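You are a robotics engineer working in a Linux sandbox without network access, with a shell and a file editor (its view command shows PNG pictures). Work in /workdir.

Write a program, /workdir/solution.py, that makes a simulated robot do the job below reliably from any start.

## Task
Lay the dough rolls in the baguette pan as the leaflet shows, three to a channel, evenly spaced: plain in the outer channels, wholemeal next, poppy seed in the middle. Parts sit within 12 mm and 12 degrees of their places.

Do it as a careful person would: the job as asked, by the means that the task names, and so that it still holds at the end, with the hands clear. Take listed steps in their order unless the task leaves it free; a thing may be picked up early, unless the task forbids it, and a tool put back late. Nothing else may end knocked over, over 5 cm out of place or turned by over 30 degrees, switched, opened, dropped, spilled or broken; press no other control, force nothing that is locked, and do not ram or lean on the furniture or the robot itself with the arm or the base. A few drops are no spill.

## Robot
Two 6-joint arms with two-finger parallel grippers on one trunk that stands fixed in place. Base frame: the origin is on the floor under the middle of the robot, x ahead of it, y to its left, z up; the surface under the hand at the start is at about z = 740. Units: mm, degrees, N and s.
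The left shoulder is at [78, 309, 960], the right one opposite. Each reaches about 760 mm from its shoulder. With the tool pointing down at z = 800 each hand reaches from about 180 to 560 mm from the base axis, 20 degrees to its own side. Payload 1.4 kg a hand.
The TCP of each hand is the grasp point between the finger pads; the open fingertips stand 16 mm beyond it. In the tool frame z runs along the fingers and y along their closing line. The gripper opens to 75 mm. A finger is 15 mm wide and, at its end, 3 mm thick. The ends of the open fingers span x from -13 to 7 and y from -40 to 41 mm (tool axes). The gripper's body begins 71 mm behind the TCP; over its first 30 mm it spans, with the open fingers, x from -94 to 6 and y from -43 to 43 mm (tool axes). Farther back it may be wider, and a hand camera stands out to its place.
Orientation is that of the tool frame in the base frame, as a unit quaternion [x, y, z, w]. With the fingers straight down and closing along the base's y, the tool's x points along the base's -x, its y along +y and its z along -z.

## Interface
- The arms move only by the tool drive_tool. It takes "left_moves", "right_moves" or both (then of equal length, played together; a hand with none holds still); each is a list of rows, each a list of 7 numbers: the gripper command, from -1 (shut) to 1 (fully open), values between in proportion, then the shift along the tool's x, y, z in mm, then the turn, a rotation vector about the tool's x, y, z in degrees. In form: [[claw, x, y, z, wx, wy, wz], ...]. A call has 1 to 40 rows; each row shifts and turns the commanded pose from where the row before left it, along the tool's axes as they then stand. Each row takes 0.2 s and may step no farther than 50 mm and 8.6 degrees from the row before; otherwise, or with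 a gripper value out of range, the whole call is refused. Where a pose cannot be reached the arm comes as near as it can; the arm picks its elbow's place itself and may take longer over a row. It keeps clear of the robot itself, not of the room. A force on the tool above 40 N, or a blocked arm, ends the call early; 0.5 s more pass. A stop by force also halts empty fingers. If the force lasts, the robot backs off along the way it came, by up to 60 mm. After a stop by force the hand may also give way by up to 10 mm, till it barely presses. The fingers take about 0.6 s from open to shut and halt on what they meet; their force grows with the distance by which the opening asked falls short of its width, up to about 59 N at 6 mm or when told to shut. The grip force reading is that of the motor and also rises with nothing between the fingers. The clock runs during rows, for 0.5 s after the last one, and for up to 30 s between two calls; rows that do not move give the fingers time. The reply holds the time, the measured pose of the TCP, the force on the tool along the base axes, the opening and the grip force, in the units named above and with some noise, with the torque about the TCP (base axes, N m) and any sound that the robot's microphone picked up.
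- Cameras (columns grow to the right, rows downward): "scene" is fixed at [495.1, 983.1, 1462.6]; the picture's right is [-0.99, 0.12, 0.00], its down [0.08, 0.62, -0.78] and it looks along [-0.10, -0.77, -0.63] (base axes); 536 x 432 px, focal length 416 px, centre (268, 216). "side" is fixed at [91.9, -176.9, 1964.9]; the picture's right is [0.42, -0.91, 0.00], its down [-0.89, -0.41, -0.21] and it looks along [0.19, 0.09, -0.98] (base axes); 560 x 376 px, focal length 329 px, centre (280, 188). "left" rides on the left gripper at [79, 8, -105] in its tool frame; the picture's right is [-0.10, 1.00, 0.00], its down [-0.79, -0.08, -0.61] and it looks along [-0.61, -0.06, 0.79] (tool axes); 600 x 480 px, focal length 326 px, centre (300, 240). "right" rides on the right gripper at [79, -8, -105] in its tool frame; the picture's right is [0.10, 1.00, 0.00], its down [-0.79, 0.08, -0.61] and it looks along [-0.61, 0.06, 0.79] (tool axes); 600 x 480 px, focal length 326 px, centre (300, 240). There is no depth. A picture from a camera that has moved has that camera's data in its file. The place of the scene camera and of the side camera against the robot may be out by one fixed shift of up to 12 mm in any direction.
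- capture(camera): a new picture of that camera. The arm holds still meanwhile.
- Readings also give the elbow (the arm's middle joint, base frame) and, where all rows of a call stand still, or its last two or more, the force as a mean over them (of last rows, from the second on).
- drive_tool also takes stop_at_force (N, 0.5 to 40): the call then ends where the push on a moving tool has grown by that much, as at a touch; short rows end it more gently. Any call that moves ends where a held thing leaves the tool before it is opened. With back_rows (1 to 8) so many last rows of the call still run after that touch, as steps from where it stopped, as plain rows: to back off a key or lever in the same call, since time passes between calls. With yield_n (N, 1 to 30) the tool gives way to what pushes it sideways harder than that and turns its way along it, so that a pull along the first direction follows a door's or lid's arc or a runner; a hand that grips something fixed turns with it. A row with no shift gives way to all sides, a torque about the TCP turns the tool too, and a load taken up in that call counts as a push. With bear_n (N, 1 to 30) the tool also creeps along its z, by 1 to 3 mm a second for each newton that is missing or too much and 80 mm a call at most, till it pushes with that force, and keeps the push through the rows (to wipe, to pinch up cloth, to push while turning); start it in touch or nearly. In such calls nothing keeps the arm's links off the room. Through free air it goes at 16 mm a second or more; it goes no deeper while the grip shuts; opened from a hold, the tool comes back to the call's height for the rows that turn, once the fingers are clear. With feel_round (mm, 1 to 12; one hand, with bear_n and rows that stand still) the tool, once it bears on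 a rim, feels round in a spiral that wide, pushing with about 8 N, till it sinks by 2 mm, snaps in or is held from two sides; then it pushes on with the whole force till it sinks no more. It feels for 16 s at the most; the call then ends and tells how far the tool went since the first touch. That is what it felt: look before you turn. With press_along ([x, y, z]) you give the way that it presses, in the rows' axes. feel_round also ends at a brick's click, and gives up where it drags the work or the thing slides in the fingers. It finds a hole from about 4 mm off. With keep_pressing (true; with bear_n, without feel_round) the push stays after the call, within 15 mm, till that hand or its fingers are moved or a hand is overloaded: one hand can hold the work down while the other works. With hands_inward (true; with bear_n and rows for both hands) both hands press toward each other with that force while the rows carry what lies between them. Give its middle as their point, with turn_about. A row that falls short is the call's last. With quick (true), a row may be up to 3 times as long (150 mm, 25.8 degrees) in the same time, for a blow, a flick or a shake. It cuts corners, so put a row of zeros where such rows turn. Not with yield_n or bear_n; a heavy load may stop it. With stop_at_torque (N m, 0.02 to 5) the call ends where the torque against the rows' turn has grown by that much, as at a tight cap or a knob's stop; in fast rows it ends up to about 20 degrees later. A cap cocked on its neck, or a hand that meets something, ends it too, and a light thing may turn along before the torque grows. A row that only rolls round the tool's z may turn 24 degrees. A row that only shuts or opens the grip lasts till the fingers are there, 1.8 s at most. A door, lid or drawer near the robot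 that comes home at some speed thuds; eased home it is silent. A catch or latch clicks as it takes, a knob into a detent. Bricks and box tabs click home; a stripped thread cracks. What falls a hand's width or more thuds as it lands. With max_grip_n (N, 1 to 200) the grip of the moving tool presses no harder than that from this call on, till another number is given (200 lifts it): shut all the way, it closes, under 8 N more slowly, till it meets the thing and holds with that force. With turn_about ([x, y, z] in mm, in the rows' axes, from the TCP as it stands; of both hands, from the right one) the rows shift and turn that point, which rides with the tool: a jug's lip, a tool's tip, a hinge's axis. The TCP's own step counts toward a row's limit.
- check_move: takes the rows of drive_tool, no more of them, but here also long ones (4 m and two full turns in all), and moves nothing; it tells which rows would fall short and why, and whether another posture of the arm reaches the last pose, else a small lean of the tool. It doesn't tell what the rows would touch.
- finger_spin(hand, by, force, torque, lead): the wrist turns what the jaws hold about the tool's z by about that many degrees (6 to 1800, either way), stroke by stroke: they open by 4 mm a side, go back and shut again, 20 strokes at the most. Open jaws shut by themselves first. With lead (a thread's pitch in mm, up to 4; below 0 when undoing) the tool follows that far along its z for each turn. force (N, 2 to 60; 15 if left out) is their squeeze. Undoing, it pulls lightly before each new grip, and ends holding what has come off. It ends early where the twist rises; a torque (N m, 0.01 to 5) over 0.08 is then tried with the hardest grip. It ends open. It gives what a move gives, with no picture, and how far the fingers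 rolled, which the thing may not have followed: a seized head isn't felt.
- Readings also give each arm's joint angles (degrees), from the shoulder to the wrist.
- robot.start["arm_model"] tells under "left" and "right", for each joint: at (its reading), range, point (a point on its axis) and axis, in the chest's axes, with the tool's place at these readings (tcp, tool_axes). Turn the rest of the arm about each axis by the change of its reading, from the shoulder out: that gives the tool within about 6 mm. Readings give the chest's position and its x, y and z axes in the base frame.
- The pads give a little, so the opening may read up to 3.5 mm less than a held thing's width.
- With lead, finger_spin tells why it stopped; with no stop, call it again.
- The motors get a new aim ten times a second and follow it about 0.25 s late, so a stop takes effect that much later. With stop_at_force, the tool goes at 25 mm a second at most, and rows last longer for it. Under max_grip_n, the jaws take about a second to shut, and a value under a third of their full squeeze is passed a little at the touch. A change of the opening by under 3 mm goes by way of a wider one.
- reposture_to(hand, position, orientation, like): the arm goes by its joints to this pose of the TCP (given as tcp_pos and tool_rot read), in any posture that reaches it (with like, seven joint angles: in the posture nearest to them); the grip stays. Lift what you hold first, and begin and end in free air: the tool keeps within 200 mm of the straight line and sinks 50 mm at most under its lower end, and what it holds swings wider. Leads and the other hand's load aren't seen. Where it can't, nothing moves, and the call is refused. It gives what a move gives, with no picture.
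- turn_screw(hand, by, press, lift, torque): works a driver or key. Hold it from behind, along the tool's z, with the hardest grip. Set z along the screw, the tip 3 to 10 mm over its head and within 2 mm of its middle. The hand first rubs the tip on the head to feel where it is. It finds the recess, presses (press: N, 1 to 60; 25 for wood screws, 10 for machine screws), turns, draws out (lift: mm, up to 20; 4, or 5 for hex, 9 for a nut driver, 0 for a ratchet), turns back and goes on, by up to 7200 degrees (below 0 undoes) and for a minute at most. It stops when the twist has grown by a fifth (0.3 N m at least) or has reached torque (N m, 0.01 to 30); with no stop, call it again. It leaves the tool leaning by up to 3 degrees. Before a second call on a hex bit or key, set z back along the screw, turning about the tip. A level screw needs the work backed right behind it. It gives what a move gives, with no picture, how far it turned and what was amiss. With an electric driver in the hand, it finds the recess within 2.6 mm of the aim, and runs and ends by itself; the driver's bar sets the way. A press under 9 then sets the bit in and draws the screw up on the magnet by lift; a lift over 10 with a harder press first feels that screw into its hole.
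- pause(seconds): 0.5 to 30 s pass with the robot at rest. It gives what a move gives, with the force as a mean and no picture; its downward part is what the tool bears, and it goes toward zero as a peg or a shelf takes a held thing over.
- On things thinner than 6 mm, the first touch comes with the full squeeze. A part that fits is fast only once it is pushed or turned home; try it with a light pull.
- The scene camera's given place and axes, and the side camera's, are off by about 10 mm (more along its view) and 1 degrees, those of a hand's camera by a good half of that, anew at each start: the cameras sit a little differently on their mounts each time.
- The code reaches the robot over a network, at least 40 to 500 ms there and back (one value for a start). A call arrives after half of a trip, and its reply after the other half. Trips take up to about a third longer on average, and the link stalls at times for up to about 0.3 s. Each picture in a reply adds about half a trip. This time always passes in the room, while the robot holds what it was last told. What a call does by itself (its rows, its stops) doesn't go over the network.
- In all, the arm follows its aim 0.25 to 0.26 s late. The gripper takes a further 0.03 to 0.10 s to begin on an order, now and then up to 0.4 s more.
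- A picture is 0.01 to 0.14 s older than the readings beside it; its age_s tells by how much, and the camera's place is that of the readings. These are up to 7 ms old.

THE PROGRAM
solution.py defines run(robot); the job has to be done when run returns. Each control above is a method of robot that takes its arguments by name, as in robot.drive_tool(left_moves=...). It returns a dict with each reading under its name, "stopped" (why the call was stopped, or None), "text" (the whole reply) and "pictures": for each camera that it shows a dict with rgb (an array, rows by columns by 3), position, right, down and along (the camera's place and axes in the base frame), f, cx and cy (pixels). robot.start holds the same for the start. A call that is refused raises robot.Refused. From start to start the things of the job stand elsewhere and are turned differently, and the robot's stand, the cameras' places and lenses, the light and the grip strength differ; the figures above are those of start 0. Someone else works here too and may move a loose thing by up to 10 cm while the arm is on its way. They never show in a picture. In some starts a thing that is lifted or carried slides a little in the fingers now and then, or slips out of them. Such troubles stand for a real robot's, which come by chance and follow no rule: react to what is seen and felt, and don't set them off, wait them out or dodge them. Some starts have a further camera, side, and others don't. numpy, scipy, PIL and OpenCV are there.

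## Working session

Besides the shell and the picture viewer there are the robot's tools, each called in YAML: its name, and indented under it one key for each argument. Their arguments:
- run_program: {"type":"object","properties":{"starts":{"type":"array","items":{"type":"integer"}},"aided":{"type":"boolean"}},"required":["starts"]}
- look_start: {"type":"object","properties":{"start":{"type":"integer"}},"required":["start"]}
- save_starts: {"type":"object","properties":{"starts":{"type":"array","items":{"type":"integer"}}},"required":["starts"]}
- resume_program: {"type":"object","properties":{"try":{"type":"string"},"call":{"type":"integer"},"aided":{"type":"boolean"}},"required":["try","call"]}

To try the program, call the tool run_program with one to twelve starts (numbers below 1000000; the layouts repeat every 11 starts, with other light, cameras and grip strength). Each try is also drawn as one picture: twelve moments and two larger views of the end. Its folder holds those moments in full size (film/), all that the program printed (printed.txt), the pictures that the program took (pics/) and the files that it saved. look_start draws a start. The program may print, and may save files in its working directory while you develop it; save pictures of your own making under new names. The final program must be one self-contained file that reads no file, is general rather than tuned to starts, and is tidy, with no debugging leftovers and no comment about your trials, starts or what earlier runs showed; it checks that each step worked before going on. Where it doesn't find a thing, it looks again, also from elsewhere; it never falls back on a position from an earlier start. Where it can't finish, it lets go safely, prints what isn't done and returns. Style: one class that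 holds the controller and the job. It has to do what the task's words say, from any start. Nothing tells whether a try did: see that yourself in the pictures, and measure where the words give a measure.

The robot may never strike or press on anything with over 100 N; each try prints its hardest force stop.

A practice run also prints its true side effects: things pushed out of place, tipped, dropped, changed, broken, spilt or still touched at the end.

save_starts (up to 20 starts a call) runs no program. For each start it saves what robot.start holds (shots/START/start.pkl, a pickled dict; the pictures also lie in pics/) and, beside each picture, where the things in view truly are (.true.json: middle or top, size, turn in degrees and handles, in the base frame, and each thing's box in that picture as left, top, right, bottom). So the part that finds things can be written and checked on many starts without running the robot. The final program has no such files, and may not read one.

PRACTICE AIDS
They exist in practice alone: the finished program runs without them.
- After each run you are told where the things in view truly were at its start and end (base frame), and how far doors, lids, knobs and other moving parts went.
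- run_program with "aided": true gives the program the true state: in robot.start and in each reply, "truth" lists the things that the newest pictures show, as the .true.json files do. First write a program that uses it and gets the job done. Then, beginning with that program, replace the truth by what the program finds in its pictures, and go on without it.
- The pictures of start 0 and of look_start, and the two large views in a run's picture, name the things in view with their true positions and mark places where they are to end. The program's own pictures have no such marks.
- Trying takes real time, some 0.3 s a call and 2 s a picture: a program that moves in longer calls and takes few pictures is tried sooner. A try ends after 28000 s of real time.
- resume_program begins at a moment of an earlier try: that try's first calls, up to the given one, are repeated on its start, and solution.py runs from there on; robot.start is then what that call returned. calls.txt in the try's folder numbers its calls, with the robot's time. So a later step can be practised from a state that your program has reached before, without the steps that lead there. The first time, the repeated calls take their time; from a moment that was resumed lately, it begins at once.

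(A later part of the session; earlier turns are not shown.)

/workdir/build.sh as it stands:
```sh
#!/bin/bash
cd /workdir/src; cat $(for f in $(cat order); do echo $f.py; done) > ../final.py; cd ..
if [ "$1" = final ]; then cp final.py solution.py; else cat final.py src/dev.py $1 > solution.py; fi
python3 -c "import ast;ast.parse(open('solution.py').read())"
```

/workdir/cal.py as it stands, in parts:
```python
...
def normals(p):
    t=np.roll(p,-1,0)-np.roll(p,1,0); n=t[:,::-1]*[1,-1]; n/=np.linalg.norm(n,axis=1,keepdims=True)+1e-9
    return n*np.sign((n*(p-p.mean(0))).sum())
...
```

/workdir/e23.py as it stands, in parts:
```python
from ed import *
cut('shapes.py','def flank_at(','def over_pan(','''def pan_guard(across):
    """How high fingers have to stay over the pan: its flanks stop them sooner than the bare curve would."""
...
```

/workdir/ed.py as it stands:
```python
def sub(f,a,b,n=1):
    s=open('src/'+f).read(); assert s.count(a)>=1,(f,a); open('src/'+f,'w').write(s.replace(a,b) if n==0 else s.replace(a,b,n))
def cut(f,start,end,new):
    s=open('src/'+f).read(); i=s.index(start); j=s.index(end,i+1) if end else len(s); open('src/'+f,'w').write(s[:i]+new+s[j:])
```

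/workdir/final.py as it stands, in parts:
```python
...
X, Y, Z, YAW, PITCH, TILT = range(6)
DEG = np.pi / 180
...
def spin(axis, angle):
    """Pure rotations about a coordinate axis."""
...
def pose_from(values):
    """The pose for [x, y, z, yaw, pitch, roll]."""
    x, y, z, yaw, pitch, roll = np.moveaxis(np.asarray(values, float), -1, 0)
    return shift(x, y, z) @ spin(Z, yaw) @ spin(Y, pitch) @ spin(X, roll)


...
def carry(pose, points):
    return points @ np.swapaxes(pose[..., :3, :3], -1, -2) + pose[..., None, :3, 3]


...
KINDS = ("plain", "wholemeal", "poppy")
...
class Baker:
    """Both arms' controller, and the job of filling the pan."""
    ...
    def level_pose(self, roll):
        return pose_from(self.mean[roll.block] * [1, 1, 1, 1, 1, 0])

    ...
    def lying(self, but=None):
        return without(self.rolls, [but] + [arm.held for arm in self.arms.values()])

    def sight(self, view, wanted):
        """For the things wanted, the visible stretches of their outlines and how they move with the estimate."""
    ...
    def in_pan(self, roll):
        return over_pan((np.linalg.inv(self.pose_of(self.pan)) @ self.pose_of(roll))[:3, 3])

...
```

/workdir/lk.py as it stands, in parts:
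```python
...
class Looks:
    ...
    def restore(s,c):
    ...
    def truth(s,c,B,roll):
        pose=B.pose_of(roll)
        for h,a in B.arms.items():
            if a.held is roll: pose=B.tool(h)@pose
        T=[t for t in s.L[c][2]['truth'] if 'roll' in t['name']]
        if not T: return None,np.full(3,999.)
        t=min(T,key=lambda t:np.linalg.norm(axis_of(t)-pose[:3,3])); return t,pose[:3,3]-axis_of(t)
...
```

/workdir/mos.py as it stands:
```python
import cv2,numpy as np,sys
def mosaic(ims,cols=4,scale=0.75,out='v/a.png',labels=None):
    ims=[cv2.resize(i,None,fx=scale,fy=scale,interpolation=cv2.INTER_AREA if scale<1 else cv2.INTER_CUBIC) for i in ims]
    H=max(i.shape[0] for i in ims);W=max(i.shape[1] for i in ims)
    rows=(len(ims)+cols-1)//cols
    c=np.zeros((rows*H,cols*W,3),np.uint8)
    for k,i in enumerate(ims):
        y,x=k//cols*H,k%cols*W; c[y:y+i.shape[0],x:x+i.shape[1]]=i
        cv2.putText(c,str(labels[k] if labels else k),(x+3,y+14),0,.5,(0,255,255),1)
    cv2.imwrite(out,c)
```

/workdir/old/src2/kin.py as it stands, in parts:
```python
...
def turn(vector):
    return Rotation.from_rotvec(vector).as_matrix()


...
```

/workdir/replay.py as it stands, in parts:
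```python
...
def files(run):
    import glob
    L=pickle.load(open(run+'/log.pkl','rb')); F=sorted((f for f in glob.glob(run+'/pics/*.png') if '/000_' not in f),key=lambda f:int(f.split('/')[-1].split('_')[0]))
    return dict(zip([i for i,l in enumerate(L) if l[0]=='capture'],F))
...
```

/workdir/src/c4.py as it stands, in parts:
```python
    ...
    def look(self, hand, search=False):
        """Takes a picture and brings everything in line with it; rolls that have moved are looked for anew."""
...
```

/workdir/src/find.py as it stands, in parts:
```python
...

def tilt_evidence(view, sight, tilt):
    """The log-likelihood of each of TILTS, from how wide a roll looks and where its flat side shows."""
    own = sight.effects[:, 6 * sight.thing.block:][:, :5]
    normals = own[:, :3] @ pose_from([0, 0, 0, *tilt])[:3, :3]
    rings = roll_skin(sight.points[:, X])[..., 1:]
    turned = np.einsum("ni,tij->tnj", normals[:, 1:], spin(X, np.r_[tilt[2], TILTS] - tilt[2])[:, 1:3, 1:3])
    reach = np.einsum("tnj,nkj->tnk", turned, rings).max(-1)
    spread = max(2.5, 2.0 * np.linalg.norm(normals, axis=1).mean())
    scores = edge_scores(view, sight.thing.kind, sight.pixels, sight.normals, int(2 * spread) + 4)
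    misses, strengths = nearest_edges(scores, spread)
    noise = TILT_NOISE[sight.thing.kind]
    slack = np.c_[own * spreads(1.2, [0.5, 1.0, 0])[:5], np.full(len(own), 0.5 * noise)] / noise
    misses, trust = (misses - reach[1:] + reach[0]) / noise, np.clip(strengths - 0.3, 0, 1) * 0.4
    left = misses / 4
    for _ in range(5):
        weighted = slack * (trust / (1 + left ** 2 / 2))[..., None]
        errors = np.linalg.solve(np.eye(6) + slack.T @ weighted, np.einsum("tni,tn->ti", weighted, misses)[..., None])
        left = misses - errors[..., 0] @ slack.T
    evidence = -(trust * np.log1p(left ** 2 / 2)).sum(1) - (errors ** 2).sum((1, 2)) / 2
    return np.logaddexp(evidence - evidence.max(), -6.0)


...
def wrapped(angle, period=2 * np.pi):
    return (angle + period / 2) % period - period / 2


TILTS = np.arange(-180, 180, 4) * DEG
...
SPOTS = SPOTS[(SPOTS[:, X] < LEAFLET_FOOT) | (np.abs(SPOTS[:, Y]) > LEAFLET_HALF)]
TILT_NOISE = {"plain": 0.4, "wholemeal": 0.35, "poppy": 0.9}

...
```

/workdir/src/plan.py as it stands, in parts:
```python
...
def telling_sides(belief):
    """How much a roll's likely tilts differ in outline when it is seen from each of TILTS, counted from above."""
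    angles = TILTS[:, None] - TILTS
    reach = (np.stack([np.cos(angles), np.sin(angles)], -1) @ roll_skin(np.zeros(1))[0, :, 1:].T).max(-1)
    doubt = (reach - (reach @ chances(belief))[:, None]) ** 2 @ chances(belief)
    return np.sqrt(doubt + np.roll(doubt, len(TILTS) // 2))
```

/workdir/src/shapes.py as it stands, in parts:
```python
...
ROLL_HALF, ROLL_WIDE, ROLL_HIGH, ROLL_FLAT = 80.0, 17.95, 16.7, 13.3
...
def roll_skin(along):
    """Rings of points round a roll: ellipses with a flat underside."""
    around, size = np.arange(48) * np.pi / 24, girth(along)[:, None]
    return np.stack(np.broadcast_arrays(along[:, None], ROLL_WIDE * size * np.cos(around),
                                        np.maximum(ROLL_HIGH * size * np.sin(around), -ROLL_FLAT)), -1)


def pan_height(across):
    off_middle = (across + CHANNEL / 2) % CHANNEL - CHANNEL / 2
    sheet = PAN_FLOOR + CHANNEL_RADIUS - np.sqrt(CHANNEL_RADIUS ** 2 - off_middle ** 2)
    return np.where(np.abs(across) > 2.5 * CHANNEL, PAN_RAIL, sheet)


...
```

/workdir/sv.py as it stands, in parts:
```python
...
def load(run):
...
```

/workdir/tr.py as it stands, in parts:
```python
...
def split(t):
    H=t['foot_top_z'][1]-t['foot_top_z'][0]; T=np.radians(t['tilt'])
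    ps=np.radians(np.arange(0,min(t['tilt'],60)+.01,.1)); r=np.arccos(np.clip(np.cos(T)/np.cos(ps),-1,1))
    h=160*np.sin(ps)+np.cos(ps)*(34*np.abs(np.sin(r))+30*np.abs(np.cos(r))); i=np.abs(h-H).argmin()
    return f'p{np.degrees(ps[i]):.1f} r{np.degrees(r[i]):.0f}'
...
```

View /workdir/start0/pics/000_scene.png

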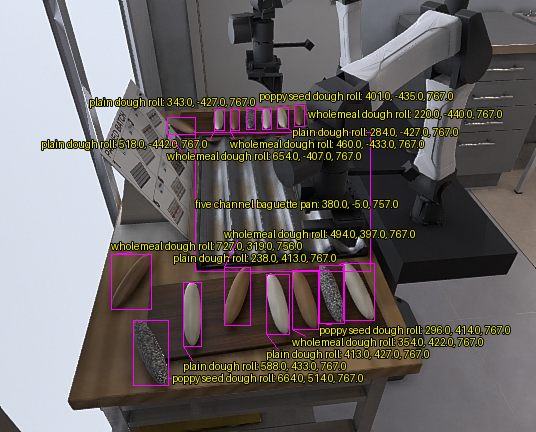

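```bash
cd /workdir && cat src/dev.py && cat ed.py && cat k2.py && cat k1.py && cat db.py && cat snap.py && cat lk.py
```

```text
# ======== development harness
import pickle as _pickle, time as _time, traceback as _tb
np.set_printoptions(precision=1, suppress=True, linewidth=200)
TRACE = []; LIMIT = [200]
class Enough(BaseException): pass
class Logged:
    def __init__(self, robot):
        self._r = robot; self.Refused = robot.Refused; self.start = robot.start; self.log = [('start', {}, robot.start)]
        self.truth = robot.start.get('truth', []); self.pics = 0
    def __getattr__(self, name):
        def call(**kw):
            try: r = getattr(self._r, name)(**kw)
            except self.Refused as e:
                self.log.append((name, kw, {'refused': str(e)})); TRACE.append(f'   REFUSED {name} {e}'); raise
            self.log.append((name, kw, {**r, 'pictures': {c: {**p, 'rgb': None} for c, p in r.get('pictures', {}).items()}}))
            if self.pics > LIMIT[0]: raise Enough()
            if name == 'capture': self.truth = r.get('truth', []); self.pics += 1
            if r.get('stopped') or 'out of reach' in r['text']:
                TRACE.append(f"   STOP call {len(self.log)-1} {r['stopped']} " + ' '.join(l for l in r['text'].split('\n') if 'reach' in l)[:200])
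            elif 'sound' in r['text'] or 'heard' in r['text']:
                TRACE.append('   SOUND ' + ' '.join(l for l in r['text'].split('\n') if 'sound' in l or 'heard' in l)[:100])
            return r
        return call
def _axis(t): return np.array(t['centre'], float) - [0, 0, 1.7 * np.cos(t['tilt'] * DEG)]
def _vs(B, roll):
    arm = [h for h, a in B.arms.items() if a.held is roll]
    pose = (B.tool(arm[0]) if arm else np.eye(4)) @ B.pose_of(roll); m = values_of(pose)
    tilt = '' if roll.belief is None else f' t{m[5]/DEG:.0f}({chance_near(roll.belief, TILTS[roll.belief.argmax()], 9*DEG):.2f})'
    s = f'{roll.kind[:2]}{m[:3].round()} y{m[3]/DEG:.0f} p{m[4]/DEG:.0f}{tilt}'
    T = [t for t in B.robot.truth if 'roll' in t['name']]
    if T:
        t = min(T, key=lambda t: np.linalg.norm(_axis(t) - m[:3]))
        s += f" |err{m[:3]-_axis(t)} y{wrapped(m[3]-t['yaw']*DEG, np.pi)/DEG:.0f} T{t['tilt']}"
    return s
def _say(B, text): TRACE.append(f"{B.reply['time']:6.1f} c{len(B.robot.log)-1} p{B.robot.pics} {text}")
def _wrap(name, before=None, after=None):
    f = getattr(Baker, name, None)
    if f is None: return
    def g(self, *a, **k):
        if before: before(self, *a, **k)
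        t0 = _time.process_time(); r = f(self, *a, **k); self.took = _time.process_time() - t0
        if after: after(self, r, *a, **k)
        return r
    setattr(Baker, name, g)
def _map(B, r, *a):
    if not r: return _say(B, 'map failed')
    p = [t for t in B.robot.start.get('truth', []) if 'pan' in t['name']]
    _say(B, f'map pan {B.mean[B.pan.block,:2]} y{B.mean[B.pan.block,3]/DEG:.1f} true {p[0]["centre"] if p else ""} rolls {len(B.rolls)}')
def _tool(B, hand):
    t = B.tool(hand); return f'{t[:3,3]} lean{np.arcsin(t[Z,Y])/DEG:.0f} pitch{np.arcsin(t[Z,X])/DEG:.0f}'
def _step(B, s, *a):
    if not s: _say(B, f'no step ({B.took:.0f}s); rolls {len(B.rolls)} todo {[p.number for p in B.still_to_do()[1]]}')
    elif not s.hand: _say(B, f'STUDY {_vs(B, s.roll)} ({B.took:.0f}s)')
    else:
        g = B.level_pose(s.roll) @ s.grip
        _say(B, f"PLAN {s.hand} {_vs(B, s.roll)} -> {s.place.number if s.place else 'board' if s.tow is None else 'tow'} try{s.roll.tries} cost{s.cost:.1f} s{s.grip[X,3]:.0f} lean{np.arcsin(g[Z,Y])/DEG:.0f} pitch{np.arcsin(g[Z,X])/DEG:.0f} depth{s.depth:.1f} gap{s.gap:.0f} ({B.took:.0f}s)")
def _look(B, view, hand, *a, **k):
    S = getattr(view, 'sights', []); near = min(B.rolls, key=lambda r: -1 if r is B.arms[hand].held else 1e9 if any(r is x.held for x in B.arms.values()) else np.linalg.norm(B.mean[r.block,:3] - B.tool(hand)[:3,3]), default=None)
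    f = ' '.join(f'{s.thing.kind[:2]}{s.found.mean()*100:.0f}' + ('?' if getattr(s.thing, 'doubted', 0) else '') + ('*' if s.thing is near else '') for s in S)
    _say(B, f"  look {hand[0]} n{len(B.rolls)} [{f}] {_vs(B, near) if near else ''}")
def _forget(B, t):
    if any(t is r for r in B.rolls) and B.pan: _say(B, f'  forget {_vs(B, t)}')
_wrap('map_table', after=_map); _wrap('next_step', after=_step); _wrap('look', after=_look); _wrap('forget', before=_forget)
_wrap('ease_to', after=lambda B, r, hand, pose, *a, **k: _say(B, f"  ease {r} miss{B.tool(hand)[:3,3]-pose[:3,3]} {_tool(B, hand)} F{np.array(B.reply[hand+'_force'])}"))
_wrap('set_gap', after=lambda B, r, hand, gap: _say(B, f"  gap {gap:.0f} -> {r}"))
_wrap('grasp', after=lambda B, r, plan: _say(B, f"  pick {r} gap {B.reply[plan.hand+'_finger_gap']}"))
_wrap('seek_rolls', before=lambda B: _say(B, 'seek'))
_wrap('slide_pan', after=lambda B, r, *a: _say(B, f'slid {a} pan {B.mean[B.pan.block,:2]} y{B.mean[B.pan.block,3]/DEG:.1f} true {[(t["name"], t["centre"], t["yaw"]) for t in B.robot.truth if "roll" not in t["name"]]}'))
def _modes(b):
    c = chances(b); out = []
    for _ in range(3):
        i = np.argmax([c[np.abs(wrapped(TILTS - t)) < 13 * DEG].sum() + c[j] for j, t in enumerate(TILTS)]); m = np.abs(wrapped(TILTS - TILTS[i])) < 13 * DEG
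        if c[m].sum() > 0.02: out.append(f'{TILTS[i]/DEG:.0f}:{c[m].sum():.2f}')
        c = c * ~m
    return ' '.join(out)
def _studied(B, r, roll):
    if without([roll], B.rolls): return
    e = (np.linalg.inv(B.level_pose(roll)) @ B.last_view.eye)[:3, 3]; s = [s for s in B.last_view.sights if s.thing is roll]
    _say(B, f"  studied from {np.arctan2(-e[1], e[2])/DEG:.0f} r{np.linalg.norm(e):.0f} found {s[0].found.mean() if s else 0:.2f} share {s[0].share if s else 0:.2f} -> {_modes(roll.belief)} | {_vs(B, roll).split('|')[-1]}")
_wrap('study', after=_studied)
def _guard(name):
    f = getattr(Baker, name)
    def g(self, *a):
        try: return f(self, *a)
        except Exception: TRACE.append(_tb.format_exc()); raise
    setattr(Baker, name, g)
for _n in ('survey', 'make_room', 'fill_pan', 'clear_away'): _guard(_n)
def _true_roll(B, p): return min((t for t in B.reply.get('truth', []) if 'roll' in t['name']), key=lambda t: np.linalg.norm(np.array(t['centre']) - p), default=None)
def _state(B, hand, tag):
    t = _true_roll(B, B.tool(hand)[:3, 3])
    if t: _say(B, f"  {tag} T{t['tilt']} at {t['centre']} tool {B.tool(hand)[:3,3]} F{np.array(B.reply[hand+'_force'])}")
_wrap('seat', before=lambda B, hand, pose: _state(B, hand, 'seat0'), after=lambda B, r, hand, pose: _state(B, hand, 'seat1'))
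_wrap('drive', after=lambda B, r, hand, goals, *a, **k: _state(B, hand, 'pressed') if a == (4,) else None)
_wrap('back_off', before=lambda B, hand: _state(B, hand, 'back') if not B.arms[hand].held else None)
_wrap('inspect', before=lambda B: _say(B, 'inspect'))
def _table(B):
    out = []; pan = getattr(B.robot, 'true_pan', None)
    for place in B.places():
        R = [r for r in B.rolls if np.linalg.norm((B.pose_of(r) - place.pose)[:2, 3]) < 40]
        if R: out.append(f"{place.number}:{(B.pose_of(R[0]) - place.pose)[:2, 3]}")
    _say(B, 'estimated offsets ' + ' '.join(out))
def run(robot):
    L = Logged(robot); B = Baker(L); run.B = B
    try: B.run()
    except Enough: print('picture limit')
    except Exception: TRACE.append(_tb.format_exc()); print(_tb.format_exc()[-900:])
    if B.pan: _table(B)
    if type(robot).__name__ != 'Replay':
        _pickle.dump(L.log, open('log.pkl', 'wb')); open('trace.txt', 'w').write('\n'.join(TRACE) + '\n')
def sub(f,a,b,n=1):
    s=open('src/'+f).read(); assert s.count(a)>=1,(f,a); open('src/'+f,'w').write(s.replace(a,b) if n==0 else s.replace(a,b,n))
def cut(f,start,end,new):
    s=open('src/'+f).read(); i=s.index(start); j=s.index(end,i+1) if end else len(s); open('src/'+f,'w').write(s[:i]+new+s[j:])
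exec(open('off.py').read())
for run in sys.argv[1:]:
    O=pickle.load(open(f'k1_{run}.pkl','rb'))
    for kind in KINDS:
        for pan in (0,1):
            o=[x for x in O if x['kind']==kind and x['pan']==pan]; P=lambda a:np.percentile(a,[0,5,50,95,100])
            print(run,kind[:2],pan,len(o),'found',P([100*x['found'] for x in o]),'brown',P([100*(warmth_of(x['colour'])+.7*redness_of(x['colour'])) for x in o]),'speck',P([100*x['speckle'] for x in o]),'wrong',sum(x['seen']!=kind for x in o))
exec(open('lk.py').read())
R=Looks(sys.argv[1]); out=[]
Baker.review=lambda *a:None; Baker.discover=lambda *a:None; Baker.judge_tilts=lambda *a:None
for c in R.S:
    B,h,search=R.restore(c); v=B.look(h)
    for s in v.sights:
        if s.thing.kind in KINDS and s.thing is not B.arms[h].held and len(s.found)>=18 and s.range<450:
            t,e=R.truth(c,B,s.thing)
            if np.linalg.norm(e)>8: continue
            pixels,visible=in_sight(v,carry(B.pose_of(s.thing),grid(span(52,53),span(6,7),[0])).reshape(53,7,3)); rings=sample(v.rgb,pixels)[visible.all(1)]
            if len(rings)<15: continue
            light,colour=rings.mean(-1),np.median(rings,axis=(0,1))
            out.append(dict(c=c,kind=kind_of(t),pan=bool(B.in_pan(s.thing)),found=s.found.mean(),share=s.share,range=s.range,colour=colour,speckle=np.median(np.abs(light[3:]-light[:-3]))/(light.mean()+10),seen=kind_seen(v,B.pose_of(s.thing)),n=len(rings),im=crop(v,s),grey=v.grey))
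pickle.dump(out,open(f'k1_{sys.argv[1]}.pkl','wb'))
"""db.py RUN.. : discovery benchmark: forget the odd rolls in view, discover them again"""
exec(open('lk.py').read())
from multiprocessing import Pool
def one(run):
    R=Looks(run); out=[]; false=[]; ims=[]
    for c in R.S:
        B,h,search=R.restore(c)
        T=[t for t in R.L[c][2]['truth'] if 'roll' in t['name']]
        eye=(B.tool(h)@B.arms[h].mount)
        pan=B.pose_of(B.pan)
        odd=[t for t in T if (t['centre'][0]>660 or t['centre'][2]<764 and not over_pan(np.array(t['centre'])-pan[:3,3])) and t['centre'][2]<772]
        v0=B.arms[h].open_view
        odd=[t for t in odd if sight_quality(v0,eye,np.array([t['centre']],float),60)[0]>.15]
        if not odd: continue
        for r in B.lying():
            if any(np.linalg.norm(B.mean[r.block,:3]-t['centre'])<30 for t in odd): B.forget(r)
        old=list(B.rolls); v=B.look(h,True); new=without(B.rolls,old)
        for t in odd:
            hit=[r for r in new if np.linalg.norm(B.mean[r.block,:3]-axis_of(t))<16 and r.kind==kind_of(t)]
            out.append((kind_of(t)[:2]+str(np.round(t['centre'][:2]).astype(int).tolist())+f"T{t['tilt']}",c,bool(hit)))
        for r in new:
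            if not any(np.linalg.norm(B.mean[r.block,:3]-axis_of(t))<16 and r.kind==kind_of(t) for t in T): false.append((c,r.kind[:2],B.mean[r.block,:3].round().tolist()))
    s=run
    for k in dict.fromkeys(o[0] for o in out):
        o=[x for x in out if x[0]==k]; s+=f"\n  {k} {sum(x[2] for x in o)}/{len(o)} missed {[x[1] for x in o if not x[2]][:8]}"
    return s+f"\n  false {false}",sum(o[2] for o in out),len(out)
if __name__=='__main__':
    with Pool(2) as p: res=p.map(one,sys.argv[1:],1)
    print('\n'.join(r[0] for r in res)); print('total',sum(r[1] for r in res),sum(r[2] for r in res))
from replay import *
exec(open('snapfn.py').read())
run='runs/'+sys.argv[1]; G={}; exec(compile(open(run+'/solution.py').read(),'sol','exec'),G); look=G['Baker'].look; S={}
def spy(B,hand,search=False):
    S[len(B.robot.log)]=(_snapshot(B),search); return look(B,hand,search)
G['Baker'].look=spy; G['Baker'].run=lambda B:(B.survey() and (B.make_room(),B.fill_pan()))
try: G['run'](Replay(run))
except Done: pass
pickle.dump(S,open(run+'/snaps.pkl','wb')); print(run,len(S))
"""restores the state before a look and repeats the look with the present code"""
exec(open('off.py').read())
from replay import files
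import copy
class Looks:
    def __init__(s,run):
        s.run=run; run='runs/'+run; s.L=pickle.load(open(run+'/log.pkl','rb')); s.S=pickle.load(open(run+'/snaps.pkl','rb')); s.F=files(run)
        s.base=Baker(SimpleNamespace(start=s.L[0][2]))
    def restore(s,c):
        st,search=copy.deepcopy(s.S[c]); B=copy.copy(s.base); B.__dict__.update(st); B.rng=np.random.default_rng(0)
        for h in SIDES: B.arms[h].open_view=s.base.arms[h].open_view
        for r in B.rolls+B.lost:
            for k,v in dict(restings=0,strikes=0).items(): r.__dict__.setdefault(k,v)
        h=s.L[c][1]['camera']; B.reply=[l[2] for l in s.L[:c] if 'left_tcp_pos' in l[2]][-1]
        B.snap=lambda hand:B.view_from(h,dict(s.L[c][2]['pictures'][h],rgb=cv2.imread(s.F[c])[...,::-1].copy()))
        B.robot=SimpleNamespace(pause=lambda **k:B.reply)
        return B,h,search
    def truth(s,c,B,roll):
        pose=B.pose_of(roll)
        for h,a in B.arms.items():
            if a.held is roll: pose=B.tool(h)@pose
        T=[t for t in s.L[c][2]['truth'] if 'roll' in t['name']]
        if not T: return None,np.full(3,999.)
        t=min(T,key=lambda t:np.linalg.norm(axis_of(t)-pose[:3,3])); return t,pose[:3,3]-axis_of(t)
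def crop(v,sight,size=260,K=1):
    x,y=(sight.pixels[:,2].mean(0)*K).astype(int); return np.pad(draw(v,[sight],K),((size//2,)*2,(size//2,)*2,(0,0)))[y:y+size,x:x+size]
```

```bash
cd /workdir && cat off.py && cat > te.py <<'EOF'
"""te.py RUN : collects tilt evidence inputs for all rolls outside the pan"""
exec(open('lk.py').read())
from multiprocessing import Pool
def one(run):
    R=Looks(run); out=[]
    def judge(B,view,undisturbed=False):
        on=[r for r in B.lying() if not B.in_pan(r)]
        for s in B.sight(view,on) if on else []:
            if s.share>0.5 and s.range<400 and not s.thing.doubted:
                t,e=R.truth(c,B,s.thing)
                if np.linalg.norm(e)>12: continue
                eye=(np.linalg.inv(B.level_pose(s.thing))@view.eye)[:3,3]
                lo=np.maximum(s.pixels.reshape(-1,2).min(0).astype(int)-30,0); hi=s.pixels.reshape(-1,2).max(0).astype(int)+30
                v=SimpleNamespace(rgb=view.rgb[lo[1]:hi[1],lo[0]:hi[0]].astype(np.float16),grey=view.grey)
                s2=SimpleNamespace(thing=SimpleNamespace(kind=s.thing.kind,block=0),effects=s.effects[:,6*s.thing.block:][:,:6],points=s.points,pixels=s.pixels-lo,normals=s.normals,range=s.range,share=s.share)
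                out.append(dict(run=run,c=c,view=v,sight=s2,mean=B.mean[s.thing.block].copy(),eye=eye,T=t['tilt'],at=np.round(t['centre']).astype(int).tolist(),err=e))
    Baker.judge_tilts=judge
    for c in R.S:
        B,h,search=R.restore(c); B.look(h,search)
    pickle.dump(out,open(f'te_{run}.pkl','wb')); return run,len(out)
if __name__=='__main__':
    with Pool(2) as p: print(p.map(one,sys.argv[1:],1))
EOF
./build.sh && time python3 te.py 025_start21 025_start17 025_start12 025_start19 023_start1 023_start3
```

```text
import pickle,sys,time,glob,os
os.environ['OMP_NUM_THREADS']=os.environ['OPENBLAS_NUM_THREADS']='1'
exec(''.join(open(f'src/{f}.py').read() for f in open('src/order').read().split()))
from mos import mosaic
np.set_printoptions(precision=1,suppress=True,linewidth=190)
def shots(run):
    L=pickle.load(open(run+'/log.pkl','rb')); B=Baker(SimpleNamespace(start=L[0][2])); out=[]; note=None
    for n,k,r in L:
        if 'left_tcp_pos' in r: B.reply=r
        if n=='note': note=k
        if n=='capture' and k['camera'] in SIDES:
            v=B.view_from(k['camera'],r['pictures'][k['camera']]); v.note=note; v.reply=B.reply; out.append(v)
    return B,out
def draw(v,sights,K=1):
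    im=np.clip((v.rgb[...,::-1]/255)**.75*270,0,255).astype(np.uint8); im=cv2.resize(im,None,fx=K,fy=K).copy()
    for s in sights:
        for p,ok in zip(s.pixels[:,2],s.found): cv2.circle(im,tuple(np.round((p+.5)*K-.5).astype(int).tolist()),1,(0,255,0) if ok else (0,0,255),-1)
    return im
def kind_of(t): return [k for k in KINDS if k in t['name']][0]
def axis_of(t):
    return np.array(t['centre'],float)-[0,0,1.7*np.cos(t['tilt']*DEG)]
def show(B,v,K=1):
    S=B.sight(v,[v.fingers,*B.things()])
    for s in S:
        m,st=nearest_edges(edge_scores(v,s.thing.kind,s.pixels,s.normals,7),1.5); s.found=(np.abs(m)<1.5)&(st>.45)
    return draw(v,S,K)
[('025_start21', 145), ('025_start17', 139), ('025_start12', 151), ('025_start19', 139), ('023_start1', 183), ('023_start3', 157)]
real	4m8.610s
user	8m8.538s
sys	0m3.199s
```

```bash
cd /workdir && cat > te2.py <<'EOF'
exec(open('off.py').read())
O=[o for f in sorted(glob.glob('te_*.pkl')) for o in pickle.load(open(f,'rb'))]
for o in O:
    o['view'].rgb=o['view'].rgb.astype(np.float32); o['side']=np.arctan2(-o['eye'][1],o['eye'][2])/DEG
    o['ev']=tilt_evidence(o['view'],o['sight'],o['mean'][YAW:])
at=lambda e,t:e[np.abs(wrapped(TILTS-t*DEG)).argmin()]
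if __name__=='__main__':
    print(sorted(set(round(o['T']) for o in O)))
    for o in O:
        if o['T']>120:
            e=o['ev']; print(o['run'],o['c'],o['sight'].thing.kind[:2],o['at'],o['T'],f"side {o['side']:.0f} x{o['eye'][0]:.0f} r{o['sight'].range:.0f} est{o['mean'][5]/DEG:.0f} best {TILTS[e.argmax()]/DEG:.0f} e0 {at(e,0):.1f} e143 {at(e,143):.1f} e-143 {at(e,-143):.1f}")
    for kind in KINDS:
        print(kind)
        for a in range(0,80,10):
            U=[o for o in O if o['T']<4 and o['sight'].thing.kind==kind and a<=abs(o['side'])<a+10]
            if U:
                s=[np.sign(o['side']) for o in U]
                print(' ',a,len(U),'same',np.percentile([at(o['ev'],0)-at(o['ev'],143*k) for o,k in zip(U,s)],[5,25,50,75,95]),'opp',np.percentile([at(o['ev'],0)-at(o['ev'],-143*k) for o,k in zip(U,s)],[5,25,50,75,95]))
EOF
python3 te2.py
```

```text
[1, 2, 3, 10, 11, 12, 13, 25, 26, 31, 41, 43, 50, 62, 63, 143]
025_start17 30 wh [709, -418, 752] 143 side -30 x73 r369 est0 best -24 e0 -1.2 e143 -0.1 e-143 -6.0
025_start17 263 wh [709, -418, 752] 143 side -69 x4 r262 est-0 best 52 e0 -0.3 e143 -5.4 e-143 -4.5
025_start17 265 wh [709, -418, 752] 143 side -33 x178 r233 est-0 best 172 e0 -0.4 e143 -0.7 e-143 -6.0
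025_start17 267 wh [709, -418, 752] 143 side -32 x167 r199 est-0 best 0 e0 0.0 e143 -2.5 e-143 -6.0
025_start17 282 wh [688, -407, 752] 143 side -34 x-72 r395 est0 best -168 e0 -0.5 e143 -2.4 e-143 -5.6
025_start17 284 wh [688, -407, 752] 143 side -21 x21 r330 est-0 best 4 e0 -0.1 e143 -0.1 e-143 -3.1
025_start17 286 wh [688, -407, 752] 143 side -27 x95 r354 est-0 best 144 e0 -0.4 e143 0.0 e-143 -5.3
025_start17 290 wh [688, -407, 752] 143 side -29 x159 r202 est-0 best 0 e0 0.0 e143 -2.0 e-143 -6.0
025_start17 292 wh [688, -407, 752] 143 side -32 x137 r160 est-0 best 116 e0 -0.4 e143 -1.3 e-143 -6.0
025_start17 296 wh [692, -407, 752] 143 side -25 x161 r201 est0 best -176 e0 -0.0 e143 -1.0 e-143 -6.0
025_start17 298 wh [692, -407, 752] 143 side -29 x167 r206 est-0 best 172 e0 -0.2 e143 -0.6 e-143 -6.0
025_start17 300 wh [692, -407, 752] 143 side -29 x149 r171 est0 best 8 e0 -0.2 e143 -2.5 e-143 -6.0
025_start21 36 po [774, -457, 752] 143 side -35 x51 r379 est-0 best 148 e0 -0.5 e143 -0.0 e-143 -4.8
025_start21 123 po [774, -457, 752] 143 side -44 x0 r280 est-0 best -24 e0 -0.9 e143 -0.0 e-143 -6.0
025_start21 125 po [774, -457, 752] 143 side -50 x-5 r247 est-0 best 164 e0 -0.6 e143 -0.5 e-143 -6.0
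025_start21 132 po [774, -457, 752] 143 side -45 x2 r280 est-0 best 164 e0 -0.5 e143 -0.2 e-143 -6.0
025_start21 186 po [774, -457, 752] 143 side -69 x21 r248 est0 best 44 e0 -0.3 e143 -3.6 e-143 -1.7
025_start21 188 po [774, -457, 752] 143 side -42 x199 r221 est-0 best 176 e0 -0.0 e143 -1.2 e-143 -5.6
025_start21 190 po [774, -457, 752] 143 side -37 x176 r187 est0 best -176 e0 -0.1 e143 -1.9 e-143 -5.2
025_start21 208 po [446, -503, 764] 143 side -37 x203 r223 est0 best -4 e0 -0.0 e143 -0.5 e-143 -5.4
025_start21 210 po [446, -503, 764] 143 side -7 x74 r199 est-0 best 24 e0 -0.6 e143 -0.2 e-143 -0.3
025_start21 212 po [446, -503, 764] 143 side -8 x78 r164 est-0 best 144 e0 -0.4 e143 0.0 e-143 -0.8
plain
  0 90 same [2.1 3.  4.2 5.2 5.8] opp [0.6 1.3 1.9 2.5 3.3]
  10 74 same [3.6 5.  5.7 5.8 5.9] opp [-0.2 -0.   0.1  0.4  0.9]
  20 57 same [2.7 5.4 5.8 6.  6. ] opp [-0.4  0.2  0.5  1.   1.7]
  30 57 same [5.  5.5 5.8 6.  6. ] opp [-0.2  2.1  3.2  5.   5.8]
  40 9 same [2.1 5.6 5.8 5.9 6. ] opp [0.6 5.3 5.5 5.8 5.9]
  50 6 same [4.9 5.  5.3 5.7 5.7] opp [4.9 4.9 5.  5.2 5.6]
  60 1 same [5.3 5.3 5.3 5.3 5.3] opp [5.4 5.4 5.4 5.4 5.4]
wholemeal
  0 94 same [2.5 3.8 4.5 5.3 5.8] opp [0.4 1.7 2.4 3.3 4.6]
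  10 62 same [1.4 5.  5.6 5.8 5.9] opp [-0.2  0.   0.1  0.5  1.3]
  20 79 same [3.3 5.4 5.7 5.9 6. ] opp [-0.4  0.1  0.6  1.4  3.1]
  30 53 same [4.3 5.5 5.7 5.9 6. ] opp [0.8 2.4 3.7 4.7 5.5]
  40 16 same [5.1 5.6 5.7 5.9 6. ] opp [3.9 5.3 5.6 5.8 5.9]
  50 5 same [4.1 4.7 5.1 5.7 5.9] opp [3.5 4.7 5.2 5.7 5.8]
  60 2 same [3.3 3.4 3.7 3.9 4.1] opp [2.4 2.8 3.3 3.9 4.3]
  70 2 same [0.5 0.9 1.4 1.9 2.4] opp [2.7 3.3 4.  4.6 5.2]
poppy
  0 46 same [0.  1.  1.7 2.2 3.2] opp [0.  0.5 0.9 1.3 1.9]
  10 32 same [0.4 0.7 1.8 2.8 3.6] opp [-0.1  0.   0.1  0.2  0.5]
  20 28 same [1.6 3.8 4.4 5.3 5.9] opp [-0.1 -0.   0.1  0.3  0.7]
  30 25 same [1.8 4.4 5.8 5.9 6. ] opp [-0.3  0.4  0.5  1.3  2. ]
  40 17 same [4.4 5.5 5.8 5.9 6. ] opp [0.8 1.1 1.3 1.8 3.2]
  60 1 same [2.3 2.3 2.3 2.3 2.3] opp [3.4 3.4 3.4 3.4 3.4]
  70 1 same [0.5 0.5 0.5 0.5 0.5] opp [4.1 4.1 4.1 4.1 4.1]
```

```bash
cd /workdir && cat > hz.py <<'EOF'
import pickle,glob,numpy as np,collections,json
seen=collections.Counter()
for f in sorted(glob.glob('runs/0[12]*/log.pkl')):
    try: L=pickle.load(open(f,'rb'))
    except Exception: continue
    got=set()
    for n,k,r in L:
        if 'left_tcp_pos' in r: last=r
        if n!='capture' and n!='start': continue
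        for t in r.get('truth',[]):
            if 'roll' not in t['name']: continue
            c=np.array(t['centre'],float)
            if c[2]>775 or t['tilt']<4: continue
            if min(np.linalg.norm(c-last[h+'_tcp_pos']) for h in('left','right'))<70: continue
            got.add((round(t['tilt']),int(c[0]),int(c[1]),c[2],abs(c[1])<300 and c[0]<620))
    for g in got: seen[g]+=1
rows=sorted(seen)
for pan in (False,True):
    d=collections.defaultdict(list)
    for t,x,y,z,p in rows:
        if p==pan: d[t].append(round(z-1.7*np.cos(np.radians(t)),1))
    print('pan' if pan else 'out',{t:dict(collections.Counter(map(float,v))) for t,v in d.items()})
EOF
python3 hz.py
```

```text
out {10: {759.3: 1}, 11: {761.3: 1, 760.3: 1}, 12: {761.3: 1, 760.3: 2}, 13: {763.3: 2, 764.3: 1, 762.3: 1}, 14: {757.4: 1}, 16: {760.4: 1}, 20: {759.4: 1}, 21: {754.4: 1, 759.4: 1}, 26: {757.5: 2}, 31: {766.5: 1, 754.5: 8}, 41: {757.7: 1}, 43: {757.8: 1}, 50: {758.9: 1}, 62: {758.2: 1}, 63: {757.2: 1, 758.2: 1}, 66: {767.3: 1}, 75: {766.6: 1}, 143: {765.4: 2, 753.4: 5}}
pan {4: {759.3: 24}, 5: {759.3: 49}, 6: {759.3: 47}, 7: {759.3: 51}, 8: {759.3: 56}, 9: {759.3: 36}, 10: {759.3: 39}, 11: {759.3: 25}, 12: {759.3: 12}, 13: {759.3: 15}, 14: {759.4: 5}, 15: {759.4: 5}, 16: {759.4: 3}, 17: {759.4: 1}, 20: {759.4: 1}, 21: {759.4: 1}, 25: {773.5: 3}, 131: {760.1: 1}, 132: {760.1: 1}, 156: {759.6: 1}}
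```

```bash
cd /workdir && cp -r src old/src8 && cat > e27.py <<'EOF'
from ed import *
sub('shapes.py','''def pan_height(across):''','''def cross_sections(along, tilts):
    """Rings round a roll that lies at each of these tilts, as y and z; the soft dough flattens where it rests."""
    _, y, z = np.moveaxis(carry(spin(X, tilts)[:, None], roll_skin(along)), -1, 0)
    return np.stack([y, np.maximum(z, -ROLL_FLAT - 1.5 * np.sin(tilts)[:, None, None] ** 2)], -1)


def pan_height(across):''')
cut('find.py','    normals = own[:, :3] @ pose_from([0, 0, 0, *tilt])','    spread = max(2.5','''    normals = own[:, :3] @ pose_from([0, 0, 0, *turn[:2], 0])[:3, :3]
    reach = np.einsum("ni,tnki->tnk", normals[:, 1:], cross_sections(sight.points[:, X], TILTS)).max(-1)
    reach -= np.einsum("ni,nki->nk", normals @ spin(X, turn[2])[:3, 1:3], roll_skin(sight.points[:, X])[..., 1:]).max(-1)
''')
sub('find.py','def tilt_evidence(view, sight, tilt):','def tilt_evidence(view, sight, turn):')
sub('find.py','(misses - reach[1:] + reach[0]) / noise','(misses - reach) / noise')
sub('find.py','np.full(len(own), 0.5 * noise)] / noise','np.full(len(own), WIDTH_NOISE * noise)] / noise')
sub('find.py','TILT_NOISE = ','WIDTH_NOISE = 0.5\nTILT_NOISE = ')
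cut('plan.py','    angles = TILTS[:, None] - TILTS\n','    doubt = (reach','''    reach = (cross_sections(np.zeros(1), TILTS)[:, 0] @ [np.cos(TILTS), np.sin(TILTS)]).max(1).T
''')
EOF
python3 e27.py && python3 te2.py
```

```text
[1, 2, 3, 10, 11, 12, 13, 25, 26, 31, 41, 43, 50, 62, 63, 143]
025_start17 30 wh [709, -418, 752] 143 side -30 x73 r369 est0 best -24 e0 -1.2 e143 -0.1 e-143 -6.0
025_start17 263 wh [709, -418, 752] 143 side -69 x4 r262 est-0 best -12 e0 -0.5 e143 -3.4 e-143 -5.2
025_start17 265 wh [709, -418, 752] 143 side -33 x178 r233 est-0 best 172 e0 -0.4 e143 -0.7 e-143 -6.0
025_start17 267 wh [709, -418, 752] 143 side -32 x167 r199 est-0 best -180 e0 0.0 e143 -2.5 e-143 -6.0
025_start17 282 wh [688, -407, 752] 143 side -34 x-72 r395 est0 best -168 e0 -0.5 e143 -2.4 e-143 -5.6
025_start17 284 wh [688, -407, 752] 143 side -21 x21 r330 est-0 best 4 e0 -0.1 e143 -0.1 e-143 -3.1
025_start17 286 wh [688, -407, 752] 143 side -27 x95 r354 est-0 best -36 e0 -0.4 e143 0.0 e-143 -5.3
025_start17 290 wh [688, -407, 752] 143 side -29 x159 r202 est-0 best 0 e0 0.0 e143 -2.0 e-143 -6.0
025_start17 292 wh [688, -407, 752] 143 side -32 x137 r160 est-0 best 116 e0 -0.4 e143 -1.3 e-143 -6.0
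025_start17 296 wh [692, -407, 752] 143 side -25 x161 r201 est0 best 4 e0 -0.0 e143 -1.0 e-143 -6.0
025_start17 298 wh [692, -407, 752] 143 side -29 x167 r206 est-0 best 172 e0 -0.2 e143 -0.6 e-143 -6.0
025_start17 300 wh [692, -407, 752] 143 side -29 x149 r171 est0 best 8 e0 -0.2 e143 -2.5 e-143 -6.0
025_start21 36 po [774, -457, 752] 143 side -35 x51 r379 est-0 best -32 e0 -0.5 e143 -0.0 e-143 -4.8
025_start21 123 po [774, -457, 752] 143 side -44 x0 r280 est-0 best -24 e0 -0.9 e143 -0.0 e-143 -6.0
025_start21 125 po [774, -457, 752] 143 side -50 x-5 r247 est-0 best 164 e0 -0.6 e143 -0.5 e-143 -6.0
025_start21 132 po [774, -457, 752] 143 side -45 x2 r280 est-0 best -16 e0 -0.5 e143 -0.2 e-143 -6.0
025_start21 186 po [774, -457, 752] 143 side -69 x21 r248 est0 best 4 e0 -0.2 e143 -2.4 e-143 -1.5
025_start21 188 po [774, -457, 752] 143 side -42 x199 r221 est-0 best -4 e0 -0.0 e143 -1.2 e-143 -5.6
025_start21 190 po [774, -457, 752] 143 side -37 x176 r187 est0 best -176 e0 -0.1 e143 -1.9 e-143 -5.2
025_start21 208 po [446, -503, 764] 143 side -37 x203 r223 est0 best 176 e0 -0.0 e143 -0.5 e-143 -5.4
025_start21 210 po [446, -503, 764] 143 side -7 x74 r199 est-0 best 24 e0 -0.6 e143 -0.2 e-143 -0.3
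025_start21 212 po [446, -503, 764] 143 side -8 x78 r164 est-0 best -36 e0 -0.4 e143 0.0 e-143 -0.8
plain
  0 90 same [2.1 3.  4.2 5.2 5.8] opp [0.6 1.3 1.9 2.5 3.3]
  10 74 same [3.6 5.  5.7 5.8 5.9] opp [-0.2 -0.   0.1  0.4  0.9]
  20 57 same [2.7 5.4 5.8 6.  6. ] opp [-0.4  0.2  0.5  1.   1.7]
  30 57 same [5.  5.5 5.8 6.  6. ] opp [-0.2  2.1  3.2  5.   5.8]
  40 9 same [2.1 5.6 5.8 5.9 6. ] opp [0.6 5.3 5.5 5.8 5.9]
  50 6 same [4.9 5.  5.3 5.7 5.7] opp [4.9 4.9 5.  5.2 5.6]
  60 1 same [5.3 5.3 5.3 5.3 5.3] opp [5.4 5.4 5.4 5.4 5.4]
wholemeal
  0 94 same [2.5 3.8 4.5 5.3 5.8] opp [0.4 1.7 2.4 3.3 4.6]
  10 62 same [1.4 5.  5.6 5.8 5.9] opp [-0.2  0.   0.1  0.5  1.3]
  20 79 same [3.3 5.4 5.7 5.9 6. ] opp [-0.4  0.1  0.6  1.4  3.1]
  30 53 same [4.3 5.5 5.7 5.9 6. ] opp [0.8 2.4 3.7 4.7 5.5]
  40 16 same [5.1 5.6 5.7 5.9 6. ] opp [3.9 5.3 5.6 5.8 5.9]
  50 5 same [4.1 4.7 5.1 5.7 5.9] opp [3.5 4.7 5.2 5.7 5.8]
  60 2 same [1.6 2.1 2.8 3.5 4. ] opp [-0.6  0.5  1.8  3.1  4.1]
  70 2 same [-1.6 -0.4  1.1  2.6  3.9] opp [2.8 3.3 4.  4.6 5.1]
poppy
  0 46 same [0.  1.  1.7 2.2 3.2] opp [0.  0.5 0.9 1.3 1.9]
  10 32 same [0.4 0.7 1.8 2.8 3.6] opp [-0.1  0.   0.1  0.2  0.5]
  20 28 same [1.6 3.8 4.4 5.3 5.9] opp [-0.1 -0.   0.1  0.3  0.7]
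  30 25 same [1.8 4.4 5.8 5.9 6. ] opp [-0.3  0.4  0.5  1.3  2. ]
  40 17 same [4.4 5.5 5.8 5.9 6. ] opp [0.8 1.1 1.3 1.8 3.2]
  60 1 same [2.1 2.1 2.1 2.1 2.1] opp [2.2 2.2 2.2 2.2 2.2]
  70 1 same [-0.3 -0.3 -0.3 -0.3 -0.3] opp [2.9 2.9 2.9 2.9 2.9]
```

```bash
cd /workdir && cat mos.py && cat > te3.py <<'EOF'
exec(open('te2.py').read().split("if __name__")[0])
ims=[]
for o in O:
    if o['T']>120 and o['sight'].range<290:
        im=np.clip((o['view'].rgb[...,::-1]/255)**.75*270,0,255).astype(np.uint8); k=330/max(im.shape[:2]); im=cv2.resize(im,None,fx=k,fy=k,interpolation=cv2.INTER_CUBIC)
        im=np.pad(im,((0,332-im.shape[0]),(0,332-im.shape[1]),(0,0))); cv2.putText(im,f"{o['c']} s{o['side']:.0f} x{o['eye'][0]:.0f}",(3,15),0,.5,(0,255,255)); ims.append(im)
ims=ims[:16]+[ims[0]*0]*(16-len(ims))
cv2.imwrite('v/a.png',np.vstack([np.hstack(ims[i:i+4]) for i in range(0,16,4)]))
EOF
python3 te3.py
```

```text
import cv2,numpy as np,sys
def mosaic(ims,cols=4,scale=0.75,out='v/a.png',labels=None):
    ims=[cv2.resize(i,None,fx=scale,fy=scale,interpolation=cv2.INTER_AREA if scale<1 else cv2.INTER_CUBIC) for i in ims]
    H=max(i.shape[0] for i in ims);W=max(i.shape[1] for i in ims)
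    rows=(len(ims)+cols-1)//cols
    c=np.zeros((rows*H,cols*W,3),np.uint8)
    for k,i in enumerate(ims):
        y,x=k//cols*H,k%cols*W; c[y:y+i.shape[0],x:x+i.shape[1]]=i
        cv2.putText(c,str(labels[k] if labels else k),(x+3,y+14),0,.5,(0,255,255),1)
    cv2.imwrite(out,c)
```

View /workdir/v/a.png

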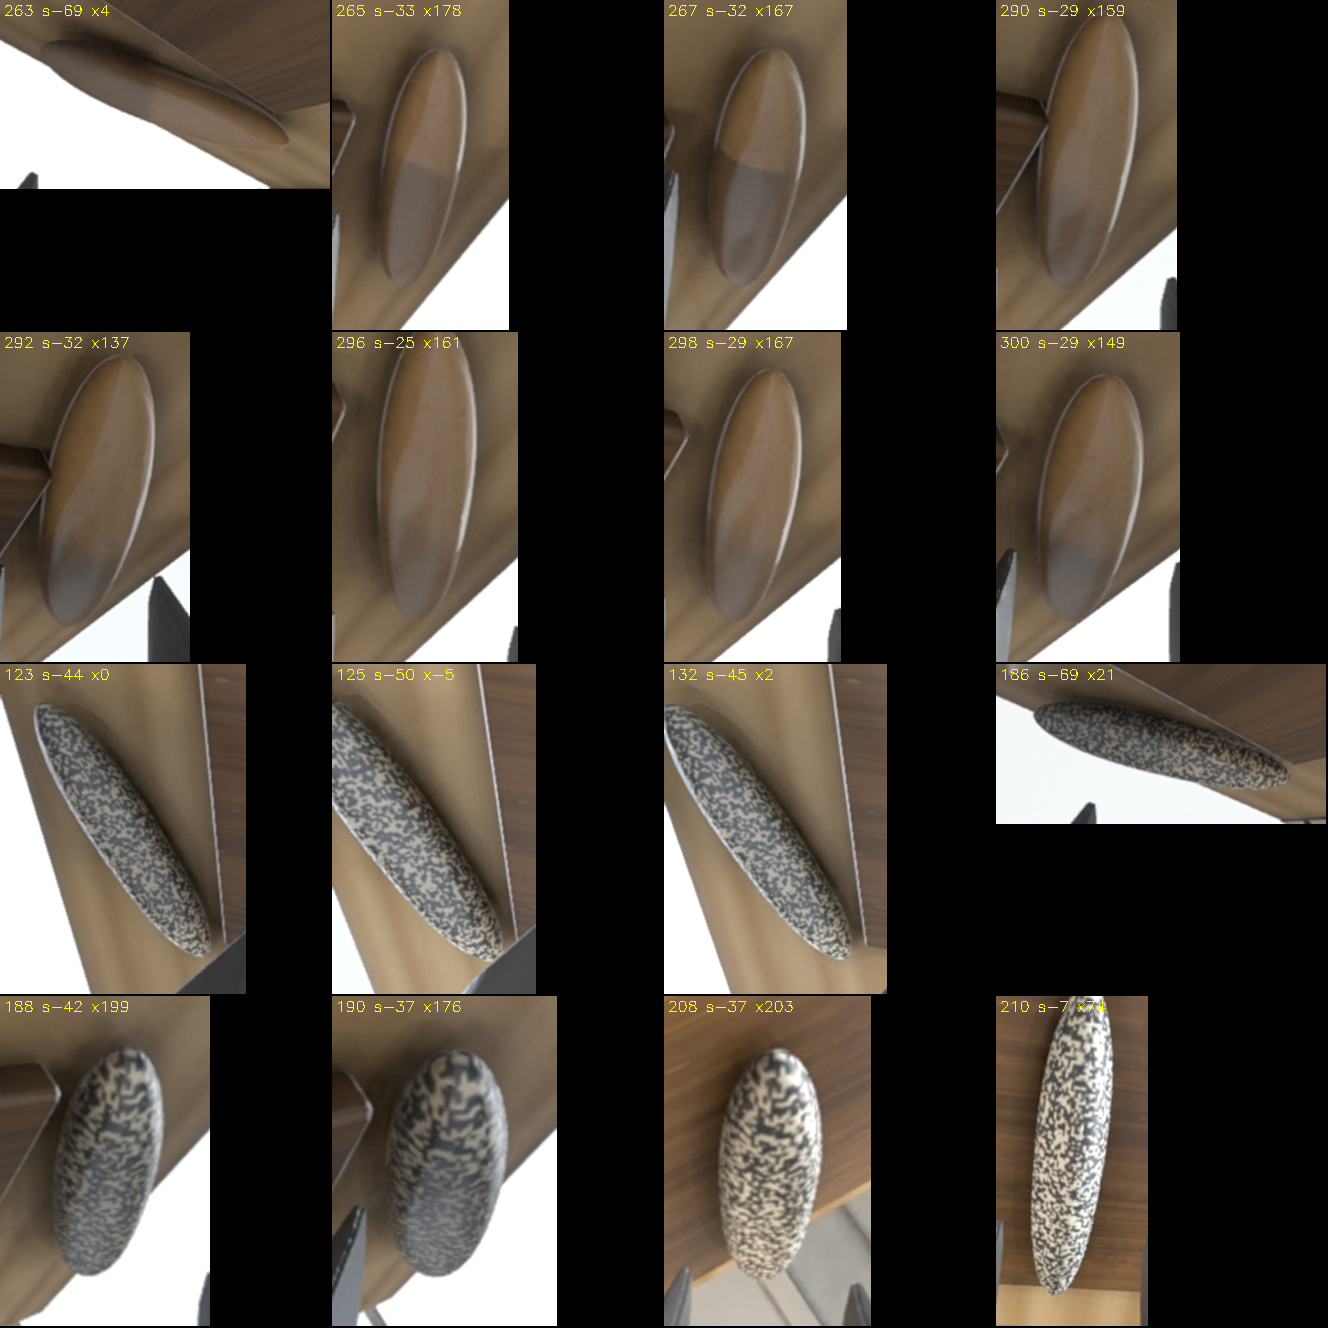

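```bash
cd /workdir && cat replay.py | head -40; cat > te4.py <<'EOF'
import pickle,glob,numpy as np,cv2,sys
from replay import files
out=[]
for run in sorted(glob.glob('runs/02[0-8]*')+glob.glob('runs/01[5-9]*')):
    try: L=pickle.load(open(run+'/log.pkl','rb')); F=files(run)
    except Exception: continue
    for c,(n,k,r) in enumerate(L):
        if n!='capture' or c not in F: continue
        p=r['pictures'][k['camera']]
        for t in r.get('truth',[]):
            if 'roll' in t['name'] and t['tilt']>55 and 'poppy' not in t['name']:
                d=np.array(t['centre'])-p['position']; R=np.linalg.norm(d)
                b=t.get('box')
                if R<260 and b is not None: out.append((run[5:],c,t['name'][:2],t['tilt'],t['centre'],round(R),b,F[c]))
import collections
print(collections.Counter((o[0],o[2],round(o[3])) for o in out))
pickle.dump(out,open('v/tilted.pkl','wb'))
print(t)
EOF
python3 te4.py
```

```text
import os,pickle,sys
os.environ['OMP_NUM_THREADS']=os.environ['OPENBLAS_NUM_THREADS']='1'
import cv2
def files(run):
    import glob
    L=pickle.load(open(run+'/log.pkl','rb')); F=sorted((f for f in glob.glob(run+'/pics/*.png') if '/000_' not in f),key=lambda f:int(f.split('/')[-1].split('_')[0]))
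    return dict(zip([i for i,l in enumerate(L) if l[0]=='capture'],F))
class Done(BaseException): pass
class Replay:
    replay=True
    class Refused(Exception): pass
    def __init__(s,run,upto=None):
        s.L=pickle.load(open(run+'/log.pkl','rb')); s.start=s.L[0][2]; s.i=0; s.files=files(run); s.upto=upto or len(s.L)-1
    def __getattr__(s,name):
        def call(**kw):
            if s.i>=s.upto: raise Done()
            s.i+=1; n,k,r=s.L[s.i]
            if n!=name: print('diverged at',s.i); raise Done()
            if 'refused' in r: raise s.Refused(r['refused'])
            for c,p in r.get('pictures',{}).items(): p['rgb']=cv2.imread(s.files[s.i])[...,::-1].copy()
            return r
        return call
def replay(run,upto=None,code=None):
    """Replays a run up to a call with its own code; returns the namespace."""
    G={}; src=open(code or run+'/solution.py').read()
    exec(compile(src,'sol','exec'),G); G['Baker'].run=lambda B:(B.survey() and (B.make_room(),B.fill_pan()))
    try: G['run'](Replay(run,upto))
    except Done: pass
    return G
Counter()
{'name': 'wholemeal dough roll', 'centre': [457.0, -11.0, 761.0], 'size': [160.0, 34.0, 30.0], 'yaw': -91.0, 'tilt': 8, 'foot_top_z': [741.0, 781.0]}
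```

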